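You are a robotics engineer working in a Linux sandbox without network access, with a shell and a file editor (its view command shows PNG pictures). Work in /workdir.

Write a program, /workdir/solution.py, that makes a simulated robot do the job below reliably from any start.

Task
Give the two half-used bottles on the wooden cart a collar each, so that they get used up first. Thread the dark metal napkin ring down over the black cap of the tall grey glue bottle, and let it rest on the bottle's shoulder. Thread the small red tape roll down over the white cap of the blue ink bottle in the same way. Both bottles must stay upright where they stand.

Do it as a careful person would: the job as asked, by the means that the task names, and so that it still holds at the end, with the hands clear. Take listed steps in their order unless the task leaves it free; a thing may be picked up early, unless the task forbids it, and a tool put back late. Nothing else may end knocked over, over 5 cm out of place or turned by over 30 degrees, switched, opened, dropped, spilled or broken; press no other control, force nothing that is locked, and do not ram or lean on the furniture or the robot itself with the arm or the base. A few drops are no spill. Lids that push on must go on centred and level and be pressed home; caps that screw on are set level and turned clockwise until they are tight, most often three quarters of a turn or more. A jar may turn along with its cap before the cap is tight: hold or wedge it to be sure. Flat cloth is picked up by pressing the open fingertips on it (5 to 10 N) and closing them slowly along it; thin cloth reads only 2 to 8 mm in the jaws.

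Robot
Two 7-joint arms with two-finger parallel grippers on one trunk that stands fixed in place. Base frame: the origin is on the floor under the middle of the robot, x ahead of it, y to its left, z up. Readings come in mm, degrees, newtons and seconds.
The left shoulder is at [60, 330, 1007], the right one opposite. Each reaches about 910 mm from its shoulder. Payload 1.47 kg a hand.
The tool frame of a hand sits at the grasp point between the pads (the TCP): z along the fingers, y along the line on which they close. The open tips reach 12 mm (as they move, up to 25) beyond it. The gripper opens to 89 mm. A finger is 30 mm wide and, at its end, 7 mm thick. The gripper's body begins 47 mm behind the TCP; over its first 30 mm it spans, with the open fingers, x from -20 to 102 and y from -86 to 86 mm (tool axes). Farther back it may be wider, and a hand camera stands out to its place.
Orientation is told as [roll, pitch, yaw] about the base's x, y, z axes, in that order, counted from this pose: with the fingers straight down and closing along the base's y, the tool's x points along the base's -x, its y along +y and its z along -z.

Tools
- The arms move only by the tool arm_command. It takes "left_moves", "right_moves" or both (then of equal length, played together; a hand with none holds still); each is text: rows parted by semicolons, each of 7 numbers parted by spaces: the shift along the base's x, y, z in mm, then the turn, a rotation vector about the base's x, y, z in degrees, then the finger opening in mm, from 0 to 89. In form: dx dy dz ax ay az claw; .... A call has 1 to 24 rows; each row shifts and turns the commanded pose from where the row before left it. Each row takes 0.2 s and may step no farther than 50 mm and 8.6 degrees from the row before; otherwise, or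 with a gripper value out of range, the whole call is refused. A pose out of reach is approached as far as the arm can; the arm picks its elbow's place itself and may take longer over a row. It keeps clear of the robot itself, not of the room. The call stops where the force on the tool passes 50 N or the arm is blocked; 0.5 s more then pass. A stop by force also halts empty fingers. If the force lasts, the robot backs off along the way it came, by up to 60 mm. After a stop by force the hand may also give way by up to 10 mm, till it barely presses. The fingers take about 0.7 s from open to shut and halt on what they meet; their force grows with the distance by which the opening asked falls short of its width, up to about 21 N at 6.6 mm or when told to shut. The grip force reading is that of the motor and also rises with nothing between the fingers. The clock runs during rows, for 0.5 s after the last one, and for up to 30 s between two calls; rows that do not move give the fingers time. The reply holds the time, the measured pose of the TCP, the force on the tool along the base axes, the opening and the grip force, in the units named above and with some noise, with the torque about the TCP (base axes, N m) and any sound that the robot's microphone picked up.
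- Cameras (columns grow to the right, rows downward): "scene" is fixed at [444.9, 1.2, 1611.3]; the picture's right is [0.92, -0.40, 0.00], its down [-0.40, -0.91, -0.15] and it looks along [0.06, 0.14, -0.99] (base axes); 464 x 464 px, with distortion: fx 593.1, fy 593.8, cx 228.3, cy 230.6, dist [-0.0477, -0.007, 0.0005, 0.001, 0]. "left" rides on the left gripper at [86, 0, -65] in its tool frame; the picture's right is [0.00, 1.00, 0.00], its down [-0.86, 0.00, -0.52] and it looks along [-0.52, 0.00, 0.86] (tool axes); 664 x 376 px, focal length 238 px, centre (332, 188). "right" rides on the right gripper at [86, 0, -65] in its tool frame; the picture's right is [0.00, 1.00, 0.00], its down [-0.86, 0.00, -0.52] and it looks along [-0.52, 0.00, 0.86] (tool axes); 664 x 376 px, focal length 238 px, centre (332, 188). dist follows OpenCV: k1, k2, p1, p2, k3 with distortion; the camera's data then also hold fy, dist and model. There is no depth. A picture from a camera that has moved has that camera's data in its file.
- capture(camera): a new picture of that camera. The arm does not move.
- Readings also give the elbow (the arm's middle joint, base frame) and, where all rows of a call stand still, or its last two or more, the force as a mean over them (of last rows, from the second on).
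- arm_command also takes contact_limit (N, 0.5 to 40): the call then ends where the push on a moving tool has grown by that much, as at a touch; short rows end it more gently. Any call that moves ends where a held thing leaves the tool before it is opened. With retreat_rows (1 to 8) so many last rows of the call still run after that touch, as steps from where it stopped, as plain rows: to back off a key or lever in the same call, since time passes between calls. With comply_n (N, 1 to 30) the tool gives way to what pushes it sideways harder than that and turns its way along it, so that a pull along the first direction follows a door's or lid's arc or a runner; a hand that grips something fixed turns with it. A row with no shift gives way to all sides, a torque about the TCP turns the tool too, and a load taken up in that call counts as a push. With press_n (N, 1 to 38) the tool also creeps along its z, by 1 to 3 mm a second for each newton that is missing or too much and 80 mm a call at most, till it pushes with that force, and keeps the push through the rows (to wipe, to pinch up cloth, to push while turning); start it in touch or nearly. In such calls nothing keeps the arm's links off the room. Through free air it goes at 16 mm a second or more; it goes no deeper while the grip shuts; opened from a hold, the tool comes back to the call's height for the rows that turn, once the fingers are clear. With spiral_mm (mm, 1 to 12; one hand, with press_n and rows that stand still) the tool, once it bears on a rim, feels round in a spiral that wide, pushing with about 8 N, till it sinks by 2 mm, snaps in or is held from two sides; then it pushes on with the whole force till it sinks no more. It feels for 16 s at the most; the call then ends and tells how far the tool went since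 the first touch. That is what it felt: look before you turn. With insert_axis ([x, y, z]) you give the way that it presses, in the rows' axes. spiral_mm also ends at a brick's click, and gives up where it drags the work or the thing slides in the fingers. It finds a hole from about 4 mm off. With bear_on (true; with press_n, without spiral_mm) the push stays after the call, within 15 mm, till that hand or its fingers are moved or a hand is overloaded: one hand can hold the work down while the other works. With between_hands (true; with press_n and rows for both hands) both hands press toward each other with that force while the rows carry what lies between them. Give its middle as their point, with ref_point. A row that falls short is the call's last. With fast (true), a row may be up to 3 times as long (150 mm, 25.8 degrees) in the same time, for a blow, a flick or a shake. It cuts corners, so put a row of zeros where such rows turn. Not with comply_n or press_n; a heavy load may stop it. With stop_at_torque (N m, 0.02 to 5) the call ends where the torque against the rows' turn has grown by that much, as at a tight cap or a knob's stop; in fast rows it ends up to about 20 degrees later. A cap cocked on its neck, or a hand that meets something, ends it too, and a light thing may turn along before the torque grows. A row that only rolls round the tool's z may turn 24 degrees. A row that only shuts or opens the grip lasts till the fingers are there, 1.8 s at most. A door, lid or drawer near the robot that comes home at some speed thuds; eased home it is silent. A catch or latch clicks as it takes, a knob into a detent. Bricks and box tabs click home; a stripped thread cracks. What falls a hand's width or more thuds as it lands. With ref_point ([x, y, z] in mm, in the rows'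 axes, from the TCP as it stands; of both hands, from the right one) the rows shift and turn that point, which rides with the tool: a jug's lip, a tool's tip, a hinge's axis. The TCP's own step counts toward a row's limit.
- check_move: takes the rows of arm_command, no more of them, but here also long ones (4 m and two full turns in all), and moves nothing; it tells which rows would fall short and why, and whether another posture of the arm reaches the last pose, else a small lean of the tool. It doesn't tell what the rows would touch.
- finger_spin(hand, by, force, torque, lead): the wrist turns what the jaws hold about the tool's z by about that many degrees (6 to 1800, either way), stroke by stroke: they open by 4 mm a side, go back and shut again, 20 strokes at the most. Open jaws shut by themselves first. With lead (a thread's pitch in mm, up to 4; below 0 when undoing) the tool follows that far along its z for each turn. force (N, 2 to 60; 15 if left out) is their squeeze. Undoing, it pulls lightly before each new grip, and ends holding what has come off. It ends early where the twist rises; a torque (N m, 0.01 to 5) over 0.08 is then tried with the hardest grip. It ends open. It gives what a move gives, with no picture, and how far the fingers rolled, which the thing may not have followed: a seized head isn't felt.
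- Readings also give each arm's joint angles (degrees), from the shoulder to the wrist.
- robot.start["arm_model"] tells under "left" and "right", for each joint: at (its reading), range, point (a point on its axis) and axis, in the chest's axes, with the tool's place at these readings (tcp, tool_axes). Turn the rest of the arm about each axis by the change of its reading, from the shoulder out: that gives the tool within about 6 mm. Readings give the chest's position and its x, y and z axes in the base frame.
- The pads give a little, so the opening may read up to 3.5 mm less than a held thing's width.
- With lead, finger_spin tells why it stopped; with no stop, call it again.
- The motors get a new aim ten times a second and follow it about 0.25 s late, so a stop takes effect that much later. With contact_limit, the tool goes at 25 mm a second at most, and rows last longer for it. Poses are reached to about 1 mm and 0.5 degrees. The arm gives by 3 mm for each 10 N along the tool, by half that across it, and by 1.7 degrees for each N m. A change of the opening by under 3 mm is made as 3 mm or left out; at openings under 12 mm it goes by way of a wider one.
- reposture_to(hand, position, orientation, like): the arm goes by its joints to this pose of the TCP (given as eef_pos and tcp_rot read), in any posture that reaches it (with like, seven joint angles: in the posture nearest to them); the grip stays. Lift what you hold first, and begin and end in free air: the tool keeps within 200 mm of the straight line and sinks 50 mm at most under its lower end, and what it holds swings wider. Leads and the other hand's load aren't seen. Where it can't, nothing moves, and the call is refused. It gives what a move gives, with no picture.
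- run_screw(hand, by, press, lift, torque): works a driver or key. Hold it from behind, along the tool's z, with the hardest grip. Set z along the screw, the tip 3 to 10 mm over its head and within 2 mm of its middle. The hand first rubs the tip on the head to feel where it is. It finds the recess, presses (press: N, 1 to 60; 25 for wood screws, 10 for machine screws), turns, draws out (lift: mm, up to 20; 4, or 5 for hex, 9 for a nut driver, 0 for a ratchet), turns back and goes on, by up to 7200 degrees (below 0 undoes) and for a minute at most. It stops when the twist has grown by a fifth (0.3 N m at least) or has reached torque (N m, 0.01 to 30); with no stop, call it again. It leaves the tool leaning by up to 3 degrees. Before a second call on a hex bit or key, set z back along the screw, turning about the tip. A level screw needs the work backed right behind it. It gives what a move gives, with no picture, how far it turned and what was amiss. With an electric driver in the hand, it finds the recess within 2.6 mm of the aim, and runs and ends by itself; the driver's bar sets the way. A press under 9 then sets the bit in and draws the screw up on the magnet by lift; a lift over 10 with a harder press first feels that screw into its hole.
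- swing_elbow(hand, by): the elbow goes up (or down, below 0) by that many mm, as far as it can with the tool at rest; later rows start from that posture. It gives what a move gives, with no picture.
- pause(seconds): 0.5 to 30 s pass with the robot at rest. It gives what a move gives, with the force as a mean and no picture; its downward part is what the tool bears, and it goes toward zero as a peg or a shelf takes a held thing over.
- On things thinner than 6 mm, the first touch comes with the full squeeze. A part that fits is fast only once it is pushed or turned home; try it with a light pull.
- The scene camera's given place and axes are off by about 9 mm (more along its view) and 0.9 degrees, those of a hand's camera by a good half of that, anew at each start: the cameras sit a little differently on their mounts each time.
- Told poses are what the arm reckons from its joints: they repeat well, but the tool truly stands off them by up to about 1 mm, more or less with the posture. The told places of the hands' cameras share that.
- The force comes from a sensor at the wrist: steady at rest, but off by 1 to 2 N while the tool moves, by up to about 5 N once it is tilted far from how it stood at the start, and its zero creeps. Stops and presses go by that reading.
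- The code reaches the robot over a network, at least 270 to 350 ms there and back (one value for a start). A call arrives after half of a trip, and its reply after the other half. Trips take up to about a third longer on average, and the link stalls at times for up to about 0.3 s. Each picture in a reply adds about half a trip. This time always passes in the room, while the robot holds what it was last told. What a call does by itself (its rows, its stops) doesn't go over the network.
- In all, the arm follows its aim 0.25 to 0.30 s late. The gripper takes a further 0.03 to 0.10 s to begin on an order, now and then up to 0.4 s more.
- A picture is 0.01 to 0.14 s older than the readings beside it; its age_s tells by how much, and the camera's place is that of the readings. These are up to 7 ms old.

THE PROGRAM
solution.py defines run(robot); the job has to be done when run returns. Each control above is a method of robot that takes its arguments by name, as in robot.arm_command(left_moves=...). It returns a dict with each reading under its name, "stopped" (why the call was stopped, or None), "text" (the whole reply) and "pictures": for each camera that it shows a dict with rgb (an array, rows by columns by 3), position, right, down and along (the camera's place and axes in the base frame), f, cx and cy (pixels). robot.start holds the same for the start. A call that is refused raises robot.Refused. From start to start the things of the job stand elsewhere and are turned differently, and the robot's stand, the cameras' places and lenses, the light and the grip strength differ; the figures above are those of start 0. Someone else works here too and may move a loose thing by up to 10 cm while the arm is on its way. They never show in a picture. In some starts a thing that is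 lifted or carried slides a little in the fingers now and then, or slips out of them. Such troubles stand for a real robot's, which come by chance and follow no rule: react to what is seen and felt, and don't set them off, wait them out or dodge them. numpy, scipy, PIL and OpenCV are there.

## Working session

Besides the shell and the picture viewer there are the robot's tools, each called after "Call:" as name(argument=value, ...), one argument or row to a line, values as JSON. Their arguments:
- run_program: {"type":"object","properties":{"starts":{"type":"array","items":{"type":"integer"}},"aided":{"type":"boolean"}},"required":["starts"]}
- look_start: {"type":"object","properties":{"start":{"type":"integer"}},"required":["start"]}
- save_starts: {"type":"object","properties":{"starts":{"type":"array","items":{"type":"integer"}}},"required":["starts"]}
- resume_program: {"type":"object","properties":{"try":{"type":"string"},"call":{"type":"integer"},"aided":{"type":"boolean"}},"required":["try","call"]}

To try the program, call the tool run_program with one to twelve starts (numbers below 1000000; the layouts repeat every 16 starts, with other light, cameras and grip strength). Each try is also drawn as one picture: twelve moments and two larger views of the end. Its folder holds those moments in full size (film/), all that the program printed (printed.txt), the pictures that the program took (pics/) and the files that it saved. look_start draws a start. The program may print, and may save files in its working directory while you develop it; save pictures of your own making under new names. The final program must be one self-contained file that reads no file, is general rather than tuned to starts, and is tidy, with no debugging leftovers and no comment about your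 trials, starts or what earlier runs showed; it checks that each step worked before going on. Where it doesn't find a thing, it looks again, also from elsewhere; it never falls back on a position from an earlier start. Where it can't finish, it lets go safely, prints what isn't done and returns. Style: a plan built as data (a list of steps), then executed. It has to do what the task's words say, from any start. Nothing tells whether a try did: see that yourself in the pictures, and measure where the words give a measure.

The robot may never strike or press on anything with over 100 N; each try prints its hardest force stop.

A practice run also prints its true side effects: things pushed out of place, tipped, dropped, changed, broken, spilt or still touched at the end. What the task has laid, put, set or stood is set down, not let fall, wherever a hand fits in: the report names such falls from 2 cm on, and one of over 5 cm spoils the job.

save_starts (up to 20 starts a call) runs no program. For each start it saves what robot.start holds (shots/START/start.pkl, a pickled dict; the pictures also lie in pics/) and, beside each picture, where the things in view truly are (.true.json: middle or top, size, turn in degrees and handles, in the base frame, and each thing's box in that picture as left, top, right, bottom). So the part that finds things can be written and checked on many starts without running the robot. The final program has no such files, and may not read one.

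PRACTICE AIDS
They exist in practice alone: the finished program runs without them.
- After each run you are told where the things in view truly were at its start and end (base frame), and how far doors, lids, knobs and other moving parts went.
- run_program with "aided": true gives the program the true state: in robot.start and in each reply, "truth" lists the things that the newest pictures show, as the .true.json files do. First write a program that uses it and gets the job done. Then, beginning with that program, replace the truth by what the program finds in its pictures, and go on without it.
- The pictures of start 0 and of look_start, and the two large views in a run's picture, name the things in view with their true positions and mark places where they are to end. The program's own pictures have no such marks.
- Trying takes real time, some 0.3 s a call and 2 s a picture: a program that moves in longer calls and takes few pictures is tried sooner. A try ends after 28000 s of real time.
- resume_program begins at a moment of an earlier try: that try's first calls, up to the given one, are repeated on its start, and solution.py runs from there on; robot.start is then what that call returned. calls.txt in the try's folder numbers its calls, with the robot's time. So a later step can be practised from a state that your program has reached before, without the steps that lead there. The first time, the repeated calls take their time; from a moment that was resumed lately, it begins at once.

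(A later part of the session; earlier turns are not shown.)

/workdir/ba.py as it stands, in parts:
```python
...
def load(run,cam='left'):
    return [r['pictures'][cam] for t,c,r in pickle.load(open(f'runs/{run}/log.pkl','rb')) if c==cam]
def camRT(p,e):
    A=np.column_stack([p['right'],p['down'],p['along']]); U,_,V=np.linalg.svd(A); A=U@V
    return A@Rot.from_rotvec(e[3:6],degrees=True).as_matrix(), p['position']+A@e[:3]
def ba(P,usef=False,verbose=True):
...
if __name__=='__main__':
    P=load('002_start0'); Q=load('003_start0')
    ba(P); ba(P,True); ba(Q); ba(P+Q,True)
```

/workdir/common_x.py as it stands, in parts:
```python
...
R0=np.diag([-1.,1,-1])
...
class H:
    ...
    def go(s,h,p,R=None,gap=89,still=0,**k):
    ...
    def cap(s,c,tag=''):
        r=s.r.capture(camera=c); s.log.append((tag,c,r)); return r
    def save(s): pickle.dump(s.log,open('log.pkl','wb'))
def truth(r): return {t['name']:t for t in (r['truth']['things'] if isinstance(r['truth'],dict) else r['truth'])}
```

Call:
run_program(
  starts=[0],
  aided=true,
)

```text
start 0: the program ran to its end; ended at 65 s after 52 calls; force stops 0; side effects: none; picture: runs/005_start0/film.png
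truly, at the start (base frame, mm): napkin ring middle [533.0, 117.0, 739.0], turned -58.0 degrees; glue bottle middle [611.0, 37.0, 792.0], turned -18.0 degrees; paper tape roll middle [598.0, 129.0, 737.0], turned -105.0 degrees; ink bottle middle [674.0, 132.0, 777.0], turned -91.0 degrees; card box lid middle [785.0, -145.0, 911.0], turned -90.0 degrees; gift card middle [785.0, -190.0, 930.0], turned -100.0 degrees; flat gift bag middle [574.0, -322.0, 754.0], turned -84.0 degrees; flat gift bag middle [570.0, -322.0, 747.0], turned -95.0 degrees; flat gift bag middle [571.0, -317.0, 740.0], turned -92.0 degrees; flat gift bag middle [572.0, -321.0, 733.0], turned -84.0 degrees; card box middle [785.0, -145.0, 828.0], turned -90.0 degrees; envelope middle [602.0, -233.0, 661.0], turned -178.0 degrees; magazine middle [601.0, -227.0, 653.0], turned -177.0 degrees; booklet middle [607.0, -232.0, 647.0], turned -178.0 degrees; booklet middle [613.0, 66.0, 653.0], turned -177.0 degrees; cart pull out tray middle [690.0, -180.0, 635.0], slid to 0.0 (shut 0.0, open 260.0)
truly, at the end (base frame, mm): napkin ring middle [533.0, 117.0, 739.0], turned -58.0 degrees; glue bottle middle [611.0, 37.0, 792.0], turned -18.0 degrees; paper tape roll middle [598.0, 129.0, 737.0], turned -105.0 degrees; ink bottle middle [674.0, 132.0, 777.0], turned -91.0 degrees; booklet middle [613.0, 66.0, 653.0], turned -177.0 degrees; keepsake box lid middle [815.0, 150.0, 836.0], turned -90.0 degrees; small keepsake box middle [820.0, 150.0, 907.0], turned -90.0 degrees; small keepsake box lid middle [820.0, 150.0, 945.0], turned -90.0 degrees; keepsake box middle [815.0, 150.0, 790.0], turned -90.0 degrees; card box lid middle [785.0, -145.0, 911.0], turned -90.0 degrees; card box middle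 [785.0, -145.0, 828.0], turned -90.0 degrees; flat gift bag middle [574.0, -322.0, 754.0], turned -84.0 degrees; gift card middle [785.0, -190.0, 930.0], turned -100.0 degrees; flat gift bag middle [570.0, -322.0, 747.0], turned -95.0 degrees; flat gift bag middle [571.0, -317.0, 740.0], turned -92.0 degrees; flat gift bag middle [572.0, -321.0, 733.0], turned -84.0 degrees
truly, parts that move: cart pull out tray slides from 0 (shut) to 260 (open) mm: 0 at the start, 0 to 0 on the way, 0 at the end
] [-0.2, -10.1, 80.1] None [] 30.7 [0.4, -0.3, -0.4] 88.8 [164.1, -35.5, -116.5, 94.7, -40.8, 78.2, -43.2]
go left [560 100 900] -> [560.8, 100.4, 899.8] [0.1, 10.1, -0.1] None [] 34.5 [-0.5, 0.6, 0.6] 88.8 [152.3, -54.7, -103.4, 88.6, -45.7, 86.1, -127.8]
SMALL
go left [560 100 900] -> [559.0, 99.8, 900.4] [0.0, -15.2, 0.1] None [] 36.7 [0.7, -0.7, -0.5] 88.8 [137.4, -42.7, -98.0, 114.8, -62.2, 59.8, -113.6]
(0, 0, 0) [0.4 0.3 0.1] [559.4 100.1 900.5] [-0.1, -15.1, 0.1] [0.6, -0.2, -0.7] 37.7
(0, 0, 0) [-0.1  0.   0. ] [559.3 100.1 900.5] [0.0, -15.1, 0.1] [0.6, -0.3, -0.6] 38.8
(1, 0, 0) [ 1.2 -0.4  0. ] [560.5  99.7 900.5] [0.0, -15.1, 0.1] [0.7, -0.2, -0.9] 39.9
(1, 0, 0) [1.2 0.7 0.1] [561.7 100.4 900.6] [0.0, -15.1, 0.1] [0.6, -0.4, -0.9] 40.9
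(-1, 0, 0) [-1.3  0.2 -0.2] [560.4 100.6 900.4] [0.0, -15.2, 0.1] [0.6, -0.2, -1.0] 42.0
(0, 0.5, 0) [0.2 0.1 0. ] [560.6 100.7 900.4] [0.0, -15.1, 0.1] [0.5, -0.4, -0.8] 43.0
(0, 0.5, 0) [0. 0. 0.] [560.6 100.7 900.4] [0.0, -15.1, 0.1] [0.6, -0.2, -1.1] 44.1
(0, -1, 0) [0. 0. 0.] [560.6 100.7 900.4] [0.0, -15.1, 0.1] [0.6, -0.2, -1.0] 45.2
(0, 0, -2) [-0.3 -0.9 -1.4] [560.3  99.8 899. ] [0.0, -15.2, 0.1] [0.7, -0.6, -0.7] 46.2
(0, 0, -2) [ 0.2  0.  -2.6] [560.5  99.8 896.4] [0.0, -15.1, 0.1] [0.4, -0.2, -0.7] 47.3
(0, 0, -10) [-0.7  0.4 -9.7] [559.8 100.2 886.7] [0.0, -15.1, 0.1] [1.0, -0.3, -0.7] 48.4
(0, 0, -10) [ 0.5 -0.4 -9.6] [560.3  99.8 877.1] [-0.1, -15.2, 0.1] [0.6, -0.2, -0.5] 49.4
(0, 0, 10) [0.  0.6 9.7] [560.3 100.4 886.8] [0.0, -15.1, 0.2] [0.4, -0.4, -0.5] 50.5
(0, 0, 10) [-0.1 -0.1 10. ] [560.2 100.3 896.8] [0.0, -15.2, 0.1] [0.5, -0.3, -0.8] 51.6
(5, 0, 0) [ 5.1 -0.2  0.1] [565.3 100.1 896.9] [-0.1, -15.1, 0.1] [0.6, -0.6, -0.7] 52.6
(-5, 0, 0) [-4.8  0.1 -0.2] [560.5 100.2 896.7] [0.0, -15.2, 0.1] [0.7, 0.0, -0.7] 53.7
(0, 0, 0) [0.2 0.  0.1] [560.7 100.2 896.8] [-0.1, -15.1, 0.1] [0.6, -0.2, -0.6] 54.7
(0, 0, 0) [0. 0. 0.] [560.7 100.2 896.8] [0.0, -15.2, 0.1] [0.6, 0.0, -0.5] 55.8
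pause [560.7, 100.2, 896.8] [0.7, 0.0, -0.5]
pause [560.7, 100.2, 896.8] [0.6, -0.1, -0.7]
pause [560.7, 100.2, 896.8] [0.6, -0.1, -0.7]
(0, 0, -10) [ -1.1   0.3 -10.2] [559.6 100.5 886.6] [0.0, -15.1, 0.1] [0.5, -0.4, -0.4] 61.2 None
(0, 0, -10) [ 0.3 -0.5 -9.9] [559.9 100.  876.7] [0.0, -15.1, 0.1] [0.5, -0.4, -0.8] 62.5 None
(0, 0, 10) [-0.2  0.5 10.5] [559.7 100.5 887.2] [-0.1, -15.2, 0.2] [0.7, -0.1, -0.4] 63.8 None
(0, 0, 10) [ 0.1 -0.8 10.1] [559.8  99.7 897.3] [0.0, -15.2, 0.1] [0.8, -0.4, -0.4] 65.0 None
```

```bash
cd /workdir; R=$(ls runs | tail -1); cut -c1-650 runs/$R/printed.txt | head -27; python3 -c "
from ba import *
P=load('$R'); ba(P); ba(P+load('002_start0'))"
```

```text
go right [ 380 -330 1050] -> [379.8, -330.0, 1049.6] [0.1, 0.0, -0.1] None [] 2.1 [0.0, 0.1, -0.1] 88.8 [24.9, -33.5, -18.9, 131.9, -10.4, 80.3, -169.2]
go left [ 480  120 1030] -> [480.2, 121.2, 1029.8] [0.0, -0.1, 0.0] None [] 4.6 [0.0, 0.2, -0.1] 88.8 [113.8, -15.9, -79.2, 108.3, -16.3, 75.2, -140.8]
CHK left [600, 0, 750] 0 15 {'stopped': None, 'text': 'every row is in reach', 'every row is in reach': '', 'pictures': {}}
CHK left [780, -180, 750] 0 15 {'stopped': None, 'text': 'left hand would fall short: row 1, 2, 3 (row 1: the arm is stretched; short by 220.0 mm and 0.0 degrees; no clear posture reaches the last pose from here)', 'left hand would fall short': 'row 1, 2, 3 (row 1: the arm is stretched; short by 220.0 mm and 0.0 degrees; no clear posture reaches the last pose from here)', 'pictures': {}}
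CHK left [600, 0, 750] -90 15 {'stopped': None, 'text': 'left hand would fall short: row 1, 2, 3 (row 1: joint 7 at its end (1 is at the shoulder); short by 54.0 mm and 29.0 degrees; another posture of the arm reaches the last pose)', 'left hand would fall short': 'row 1, 2, 3 (row 1: joint 7 at its end (1 is at the shoulder); short by 54.0 mm and 29.0 degrees; another posture of the arm reaches the last pose)', 'pictures': {}}
CHK left [600, 0, 750] 180 15 {'stopped': None, 'text': 'left hand would fall short: row 2, 3 (row 2: the arm is stretched; short by 0.0 mm and 7.0 degrees; another posture of the arm reaches the last pose)', 'left hand would fall short': 'row 2, 3 (row 2: the arm is stretched; short by 0.0 mm and 7.0 degrees; another posture of the arm reaches the last pose)', 'pictures': {}}
CHK right [600, 0, 750] 90 15 {'stopped': None, 'text': 'right hand would fall short: row 1, 2, 3 (row 1: joint 7 at its end (1 is at the shoulder); short by 113.0 mm and 26.0 degrees; another posture of the arm reaches the last pose)', 'right hand would fall short': 'row 1, 2, 3 (row 1: joint 7 at its end (1 is at the shoulder); short by 113.0 mm and 26.0 degrees; another posture of the arm reaches the last pose)', 'pictures': {}}
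CHK right [600, 0, 750] -180 15 {'stopped': None, 'text': 'right hand would fall short: row 2, 3 (row 2: the arm is stretched; short by 1.0 mm and 9.0 degrees; another posture of the arm reaches the last pose)', 'right hand would fall short': 'row 2, 3 (row 2: the arm is stretched; short by 1.0 mm and 9.0 degrees; another posture of the arm reaches the last pose)', 'pictures': {}}
go left [520 100 980] -> [519.5, 99.5, 980.2] [0.1, 0.1, 0.0] None [] 8.8 [-0.1, 0.3, -0.1] 88.8 [143.0, -22.1, -106.7, 104.0, -22.4, 70.9, -137.3]
go left [560  60 930] -> [560.2, 58.9, 929.9] [-0.1, 0.2, 35.0] None [] 11.4 [-0.7, -0.3, -0.1] 88.8 [163.5, -32.2, -123.6, 95.0, -28.3, 68.4, -98.4]
go left [560 130 930] -> [560.4, 130.8, 930.7] [0.1, -10.1, -34.9] None [] 14.8 [-0.3, -0.3, -0.3] 88.8 [130.6, -33.7, -99.3, 113.5, -39.6, 55.7, -166.9]
go left [560  60 950] -> [559.5, 59.5, 950.0] [-0.2, -22.3, -0.1] None [] 17.5 [0.7, -0.6, -0.6] 88.8 [147.3, -20.5, -110.0, 115.0, -45.1, 46.4, -118.6]
go left [540  60 930] -> [540.1, 60.6, 929.6] [0.3, -9.9, 70.1] None [] 20.8 [0.3, -0.3, -0.2] 88.8 [163.9, -33.4, -117.8, 96.4, -39.6, 75.5, -53.7]
go left [540  90 930] -> [540.2, 90.0, 930.6] [-0.1, -0.3, 119.9] None [] 23.7 [0.0, 0.2, -0.3] 88.8 [154.9, -26.2, -119.5, 103.6, -25.3, 65.3, -16.2]
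go left [560  90 940] -> [560.0, 89.7, 940.3] [0.1, 10.5, 170.0] None [] 26.8 [0.0, -0.2, -0.4] 88.8 [156.7, -17.3, -125.7, 110.7, -22.3, 50.8, 31.5]
go left [540  60 930] -> [539.1, 59.4, 928.9] [-0.2, -10.1, 80.1] None [] 30.7 [0.4, -0.3, -0.4] 88.8 [164.1, -35.5, -116.5, 94.7, -40.8, 78.2, -43.2]
go left [560 100 900] -> [560.8, 100.4, 899.8] [0.1, 10.1, -0.1] None [] 34.5 [-0.5, 0.6, 0.6] 88.8 [152.3, -54.7, -103.4, 88.6, -45.7, 86.1, -127.8]
SMALL
go left [560 100 900] -> [559.0, 99.8, 900.4] [0.0, -15.2, 0.1] None [] 36.7 [0.7, -0.7, -0.5] 88.8 [137.4, -42.7, -98.0, 114.8, -62.2, 59.8, -113.6]
(0, 0, 0) [0.4 0.3 0.1] [559.4 100.1 900.5] [-0.1, -15.1, 0.1] [0.6, -0.2, -0.7] 37.7
(0, 0, 0) [-0.1  0.   0. ] [559.3 100.1 900.5] [0.0, -15.1, 0.1] [0.6, -0.3, -0.6] 38.8
(1, 0, 0) [ 1.2 -0.4  0. ] [560.5  99.7 900.5] [0.0, -15.1, 0.1] [0.7, -0.2, -0.9] 39.9
(1, 0, 0) [1.2 0.7 0.1] [561.7 100.4 900.6] [0.0, -15.1, 0.1] [0.6, -0.4, -0.9] 40.9
(-1, 0, 0) [-1.3  0.2 -0.2] [560.4 100.6 900.4] [0.0, -15.2, 0.1] [0.6, -0.2, -1.0] 42.0
(0, 0.5, 0) [0.2 0.1 0. ] [560.6 100.7 900.4] [0.0, -15.1, 0.1] [0.5, -0.4, -0.8] 43.0
(0, 0.5, 0) [0. 0. 0.] [560.6 100.7 900.4] [0.0, -15.1, 0.1] [0.6, -0.2, -1.1] 44.1
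(0, -1, 0) [0. 0. 0.] [560.6 100.7 900.4] [0.0, -15.1, 0.1] [0.6, -0.2, -1.0] 45.2
9 1574 [ 1.160e+00 -3.590e+00  1.026e+01 -5.200e-01  1.000e-02 -1.000e-02
  0.000e+00] med 0.15258158179459996 1.0240236448473503 [0.09 0.17 0.14 0.02 0.02 0.03 4.  ]
20 10180 [ 0.69 -4.39 10.65 -0.59  0.1  -0.12  0.  ] med 0.2056799184024985 0.6540455441755325 [0.04 0.07 0.09 0.01 0.01 0.01 4.  ]
```

```bash
cd /workdir; cat > geo0.py <<'E'
from ba import *
e=np.array([0.69,-4.39,10.65,-0.59,0.1,-0.12])
def pr(p,P):
    R,c=camRT(p,e); d=(P-c)@R; return 237.5*d[...,:2]/d[...,2:]+[331.5,187.5]
def plane(p,C,z,h=28,S=8):
    a=np.arange(-h,h,1/S); X,Y=np.meshgrid(a,a)
    uv=pr(p,np.stack([C[0]+Y,C[1]+X,X*0+z],-1)).astype(np.float32)
    im=cv2.remap(p['rgb'],uv[...,0],uv[...,1],cv2.INTER_CUBIC); im=(255*(im/255)**.55).astype(np.uint8)
    for v in range(-25,26,5):
        cv2.line(im,((v+h)*S,h*S-4),((v+h)*S,h*S+4),(0,255,0));cv2.line(im,(h*S-4,(v+h)*S),(h*S+4,(v+h)*S),(0,255,0))
    return im
def side(p,C,top,h=28,S=8):
    R,c=camRT(p,e); d=np.r_[C[:2]-c[:2],0]; d/=np.linalg.norm(d); t=np.cross([0,0,1],d)
    a=np.arange(-h,h,1/S); X,Y=np.meshgrid(a,a)
    uv=pr(p,np.r_[C[:2],top-22]+X[...,None]*t-Y[...,None]*[0,0,1]).astype(np.float32)
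    im=cv2.remap(p['rgb'],uv[...,0],uv[...,1],cv2.INTER_CUBIC); im=(255*(im/255)**.55).astype(np.uint8)
    for v in range(0,51,5): cv2.line(im,(0,(v+6)*S),(448,(v+6)*S),(0,255,0),1); cv2.putText(im,str(top-730-v),(0,(v+6)*S),0,.4,(255,255,0))
    for v in range(-25,26,5): cv2.line(im,((v+h)*S,0),((v+h)*S,448),(0,160,160))
    return im
P=load('002_start0'); Q=load('003_start0')
N=np.array([533,117,0.]);G=np.array([611,37,0.]);T=np.array([598,129,0.]);I=np.array([674,132,0.])
ims=[plane(Q[2],N,748),plane(P[4],T,745),plane(P[2],G,855),plane(P[4],I,825),side(P[2],G,855),side(Q[5],G,855),side(P[8],I,825),side(P[6],G,855)]
cv2.imwrite('m.png',np.vstack([np.hstack(ims[:4]),np.hstack(ims[4:])])[...,::-1])
E
python3 geo0.py
```

```text
(no output)
```

View /workdir/m.png

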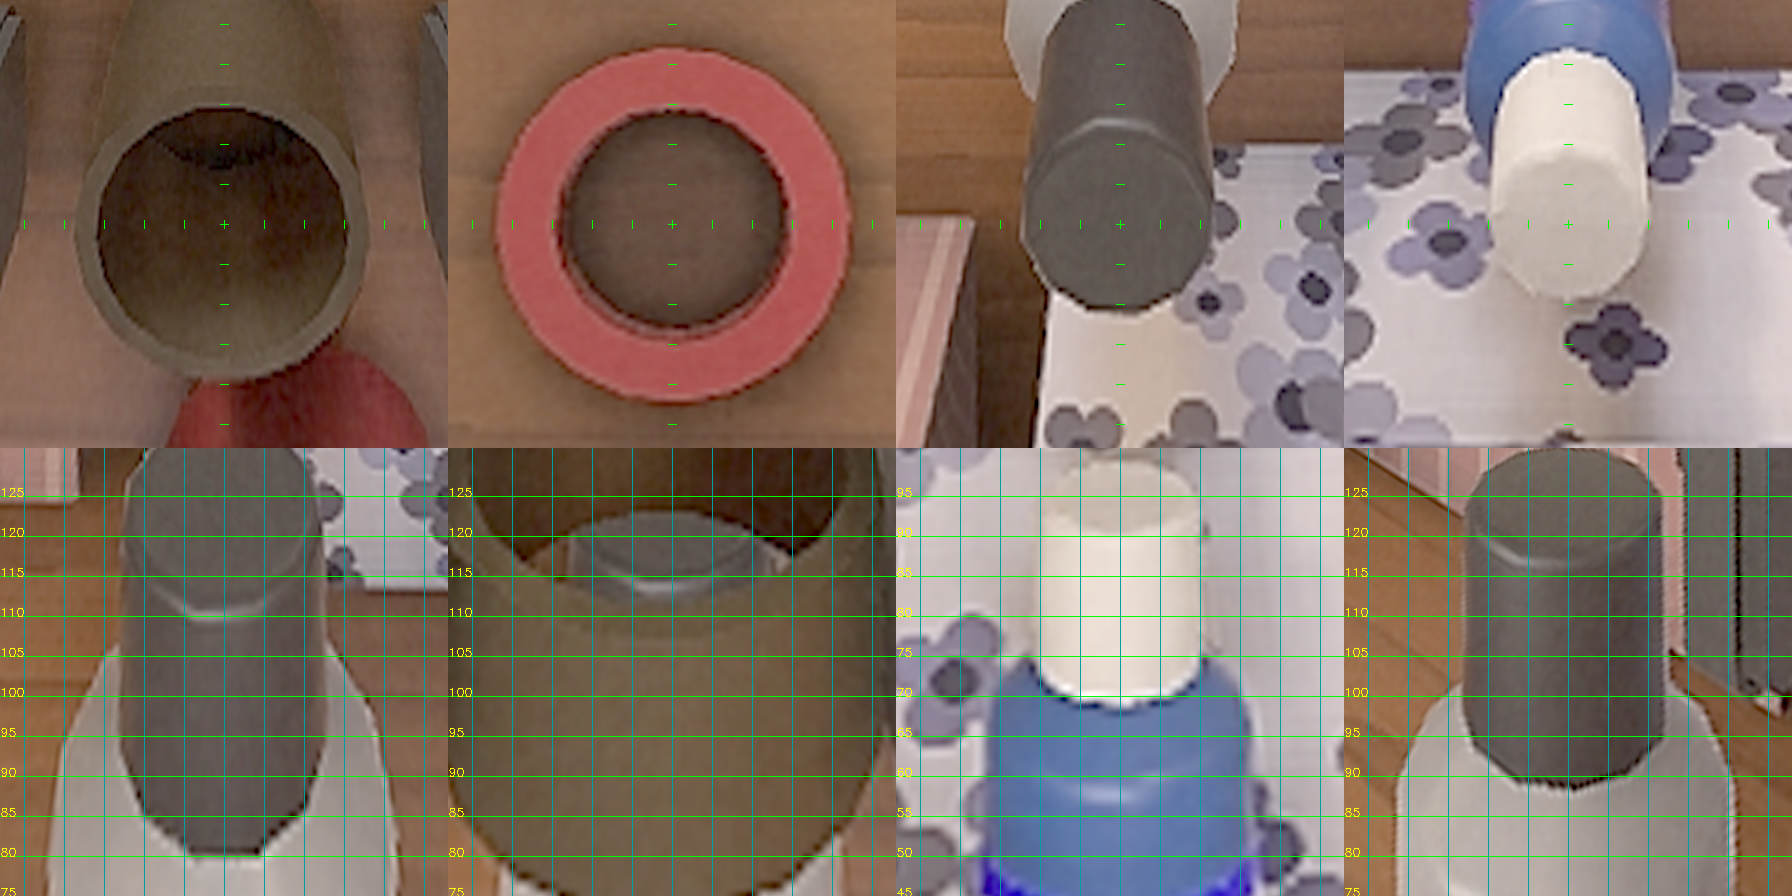

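```bash
cd /workdir; cat common_x.py > solution.py; cat >> solution.py <<'E'
def RY(yaw,lean): return Rot.from_euler('yz',[-lean,yaw],degrees=True).as_matrix()@R0
def run(robot):
    h=H(robot); T=truth(robot.start)
    h.log.append(('start','',robot.start))
    def shot(hand,tag):
        h.log.append(('state','',h.last)); h.cap(hand,tag)
    h.go('right',[380,-330,1050],RY(0,0))
    for hand,s in (('left',1),('right',-1)):
        for p,y,l in [([560,30+s*110,1010],0,0),([580,30-s*60,1000],-s*15,10),([610,30-s*40,1000],s*75,0)]:
            h.go(hand,p,RY(y,l),still=1); shot(hand,'survey')
        h.go(hand,[560,s*100,1000],RY(0,0))
        for n in (('napkin ring','glue bottle') if s==1 else ('paper tape roll','ink bottle')):
            c=T[n]['centre']
            h.go(hand,[min(c[0]-20,640),c[1],895],RY(0,15),gap=60,still=1); shot(hand,'near')
        h.go(hand,[560,s*100,1000],RY(0,0))
        h.go(hand,[380,s*330,1050],RY(0,0))
    h.save()
    for r in h.log[-1:]: print('done')
E
```

```text
(no output)
```

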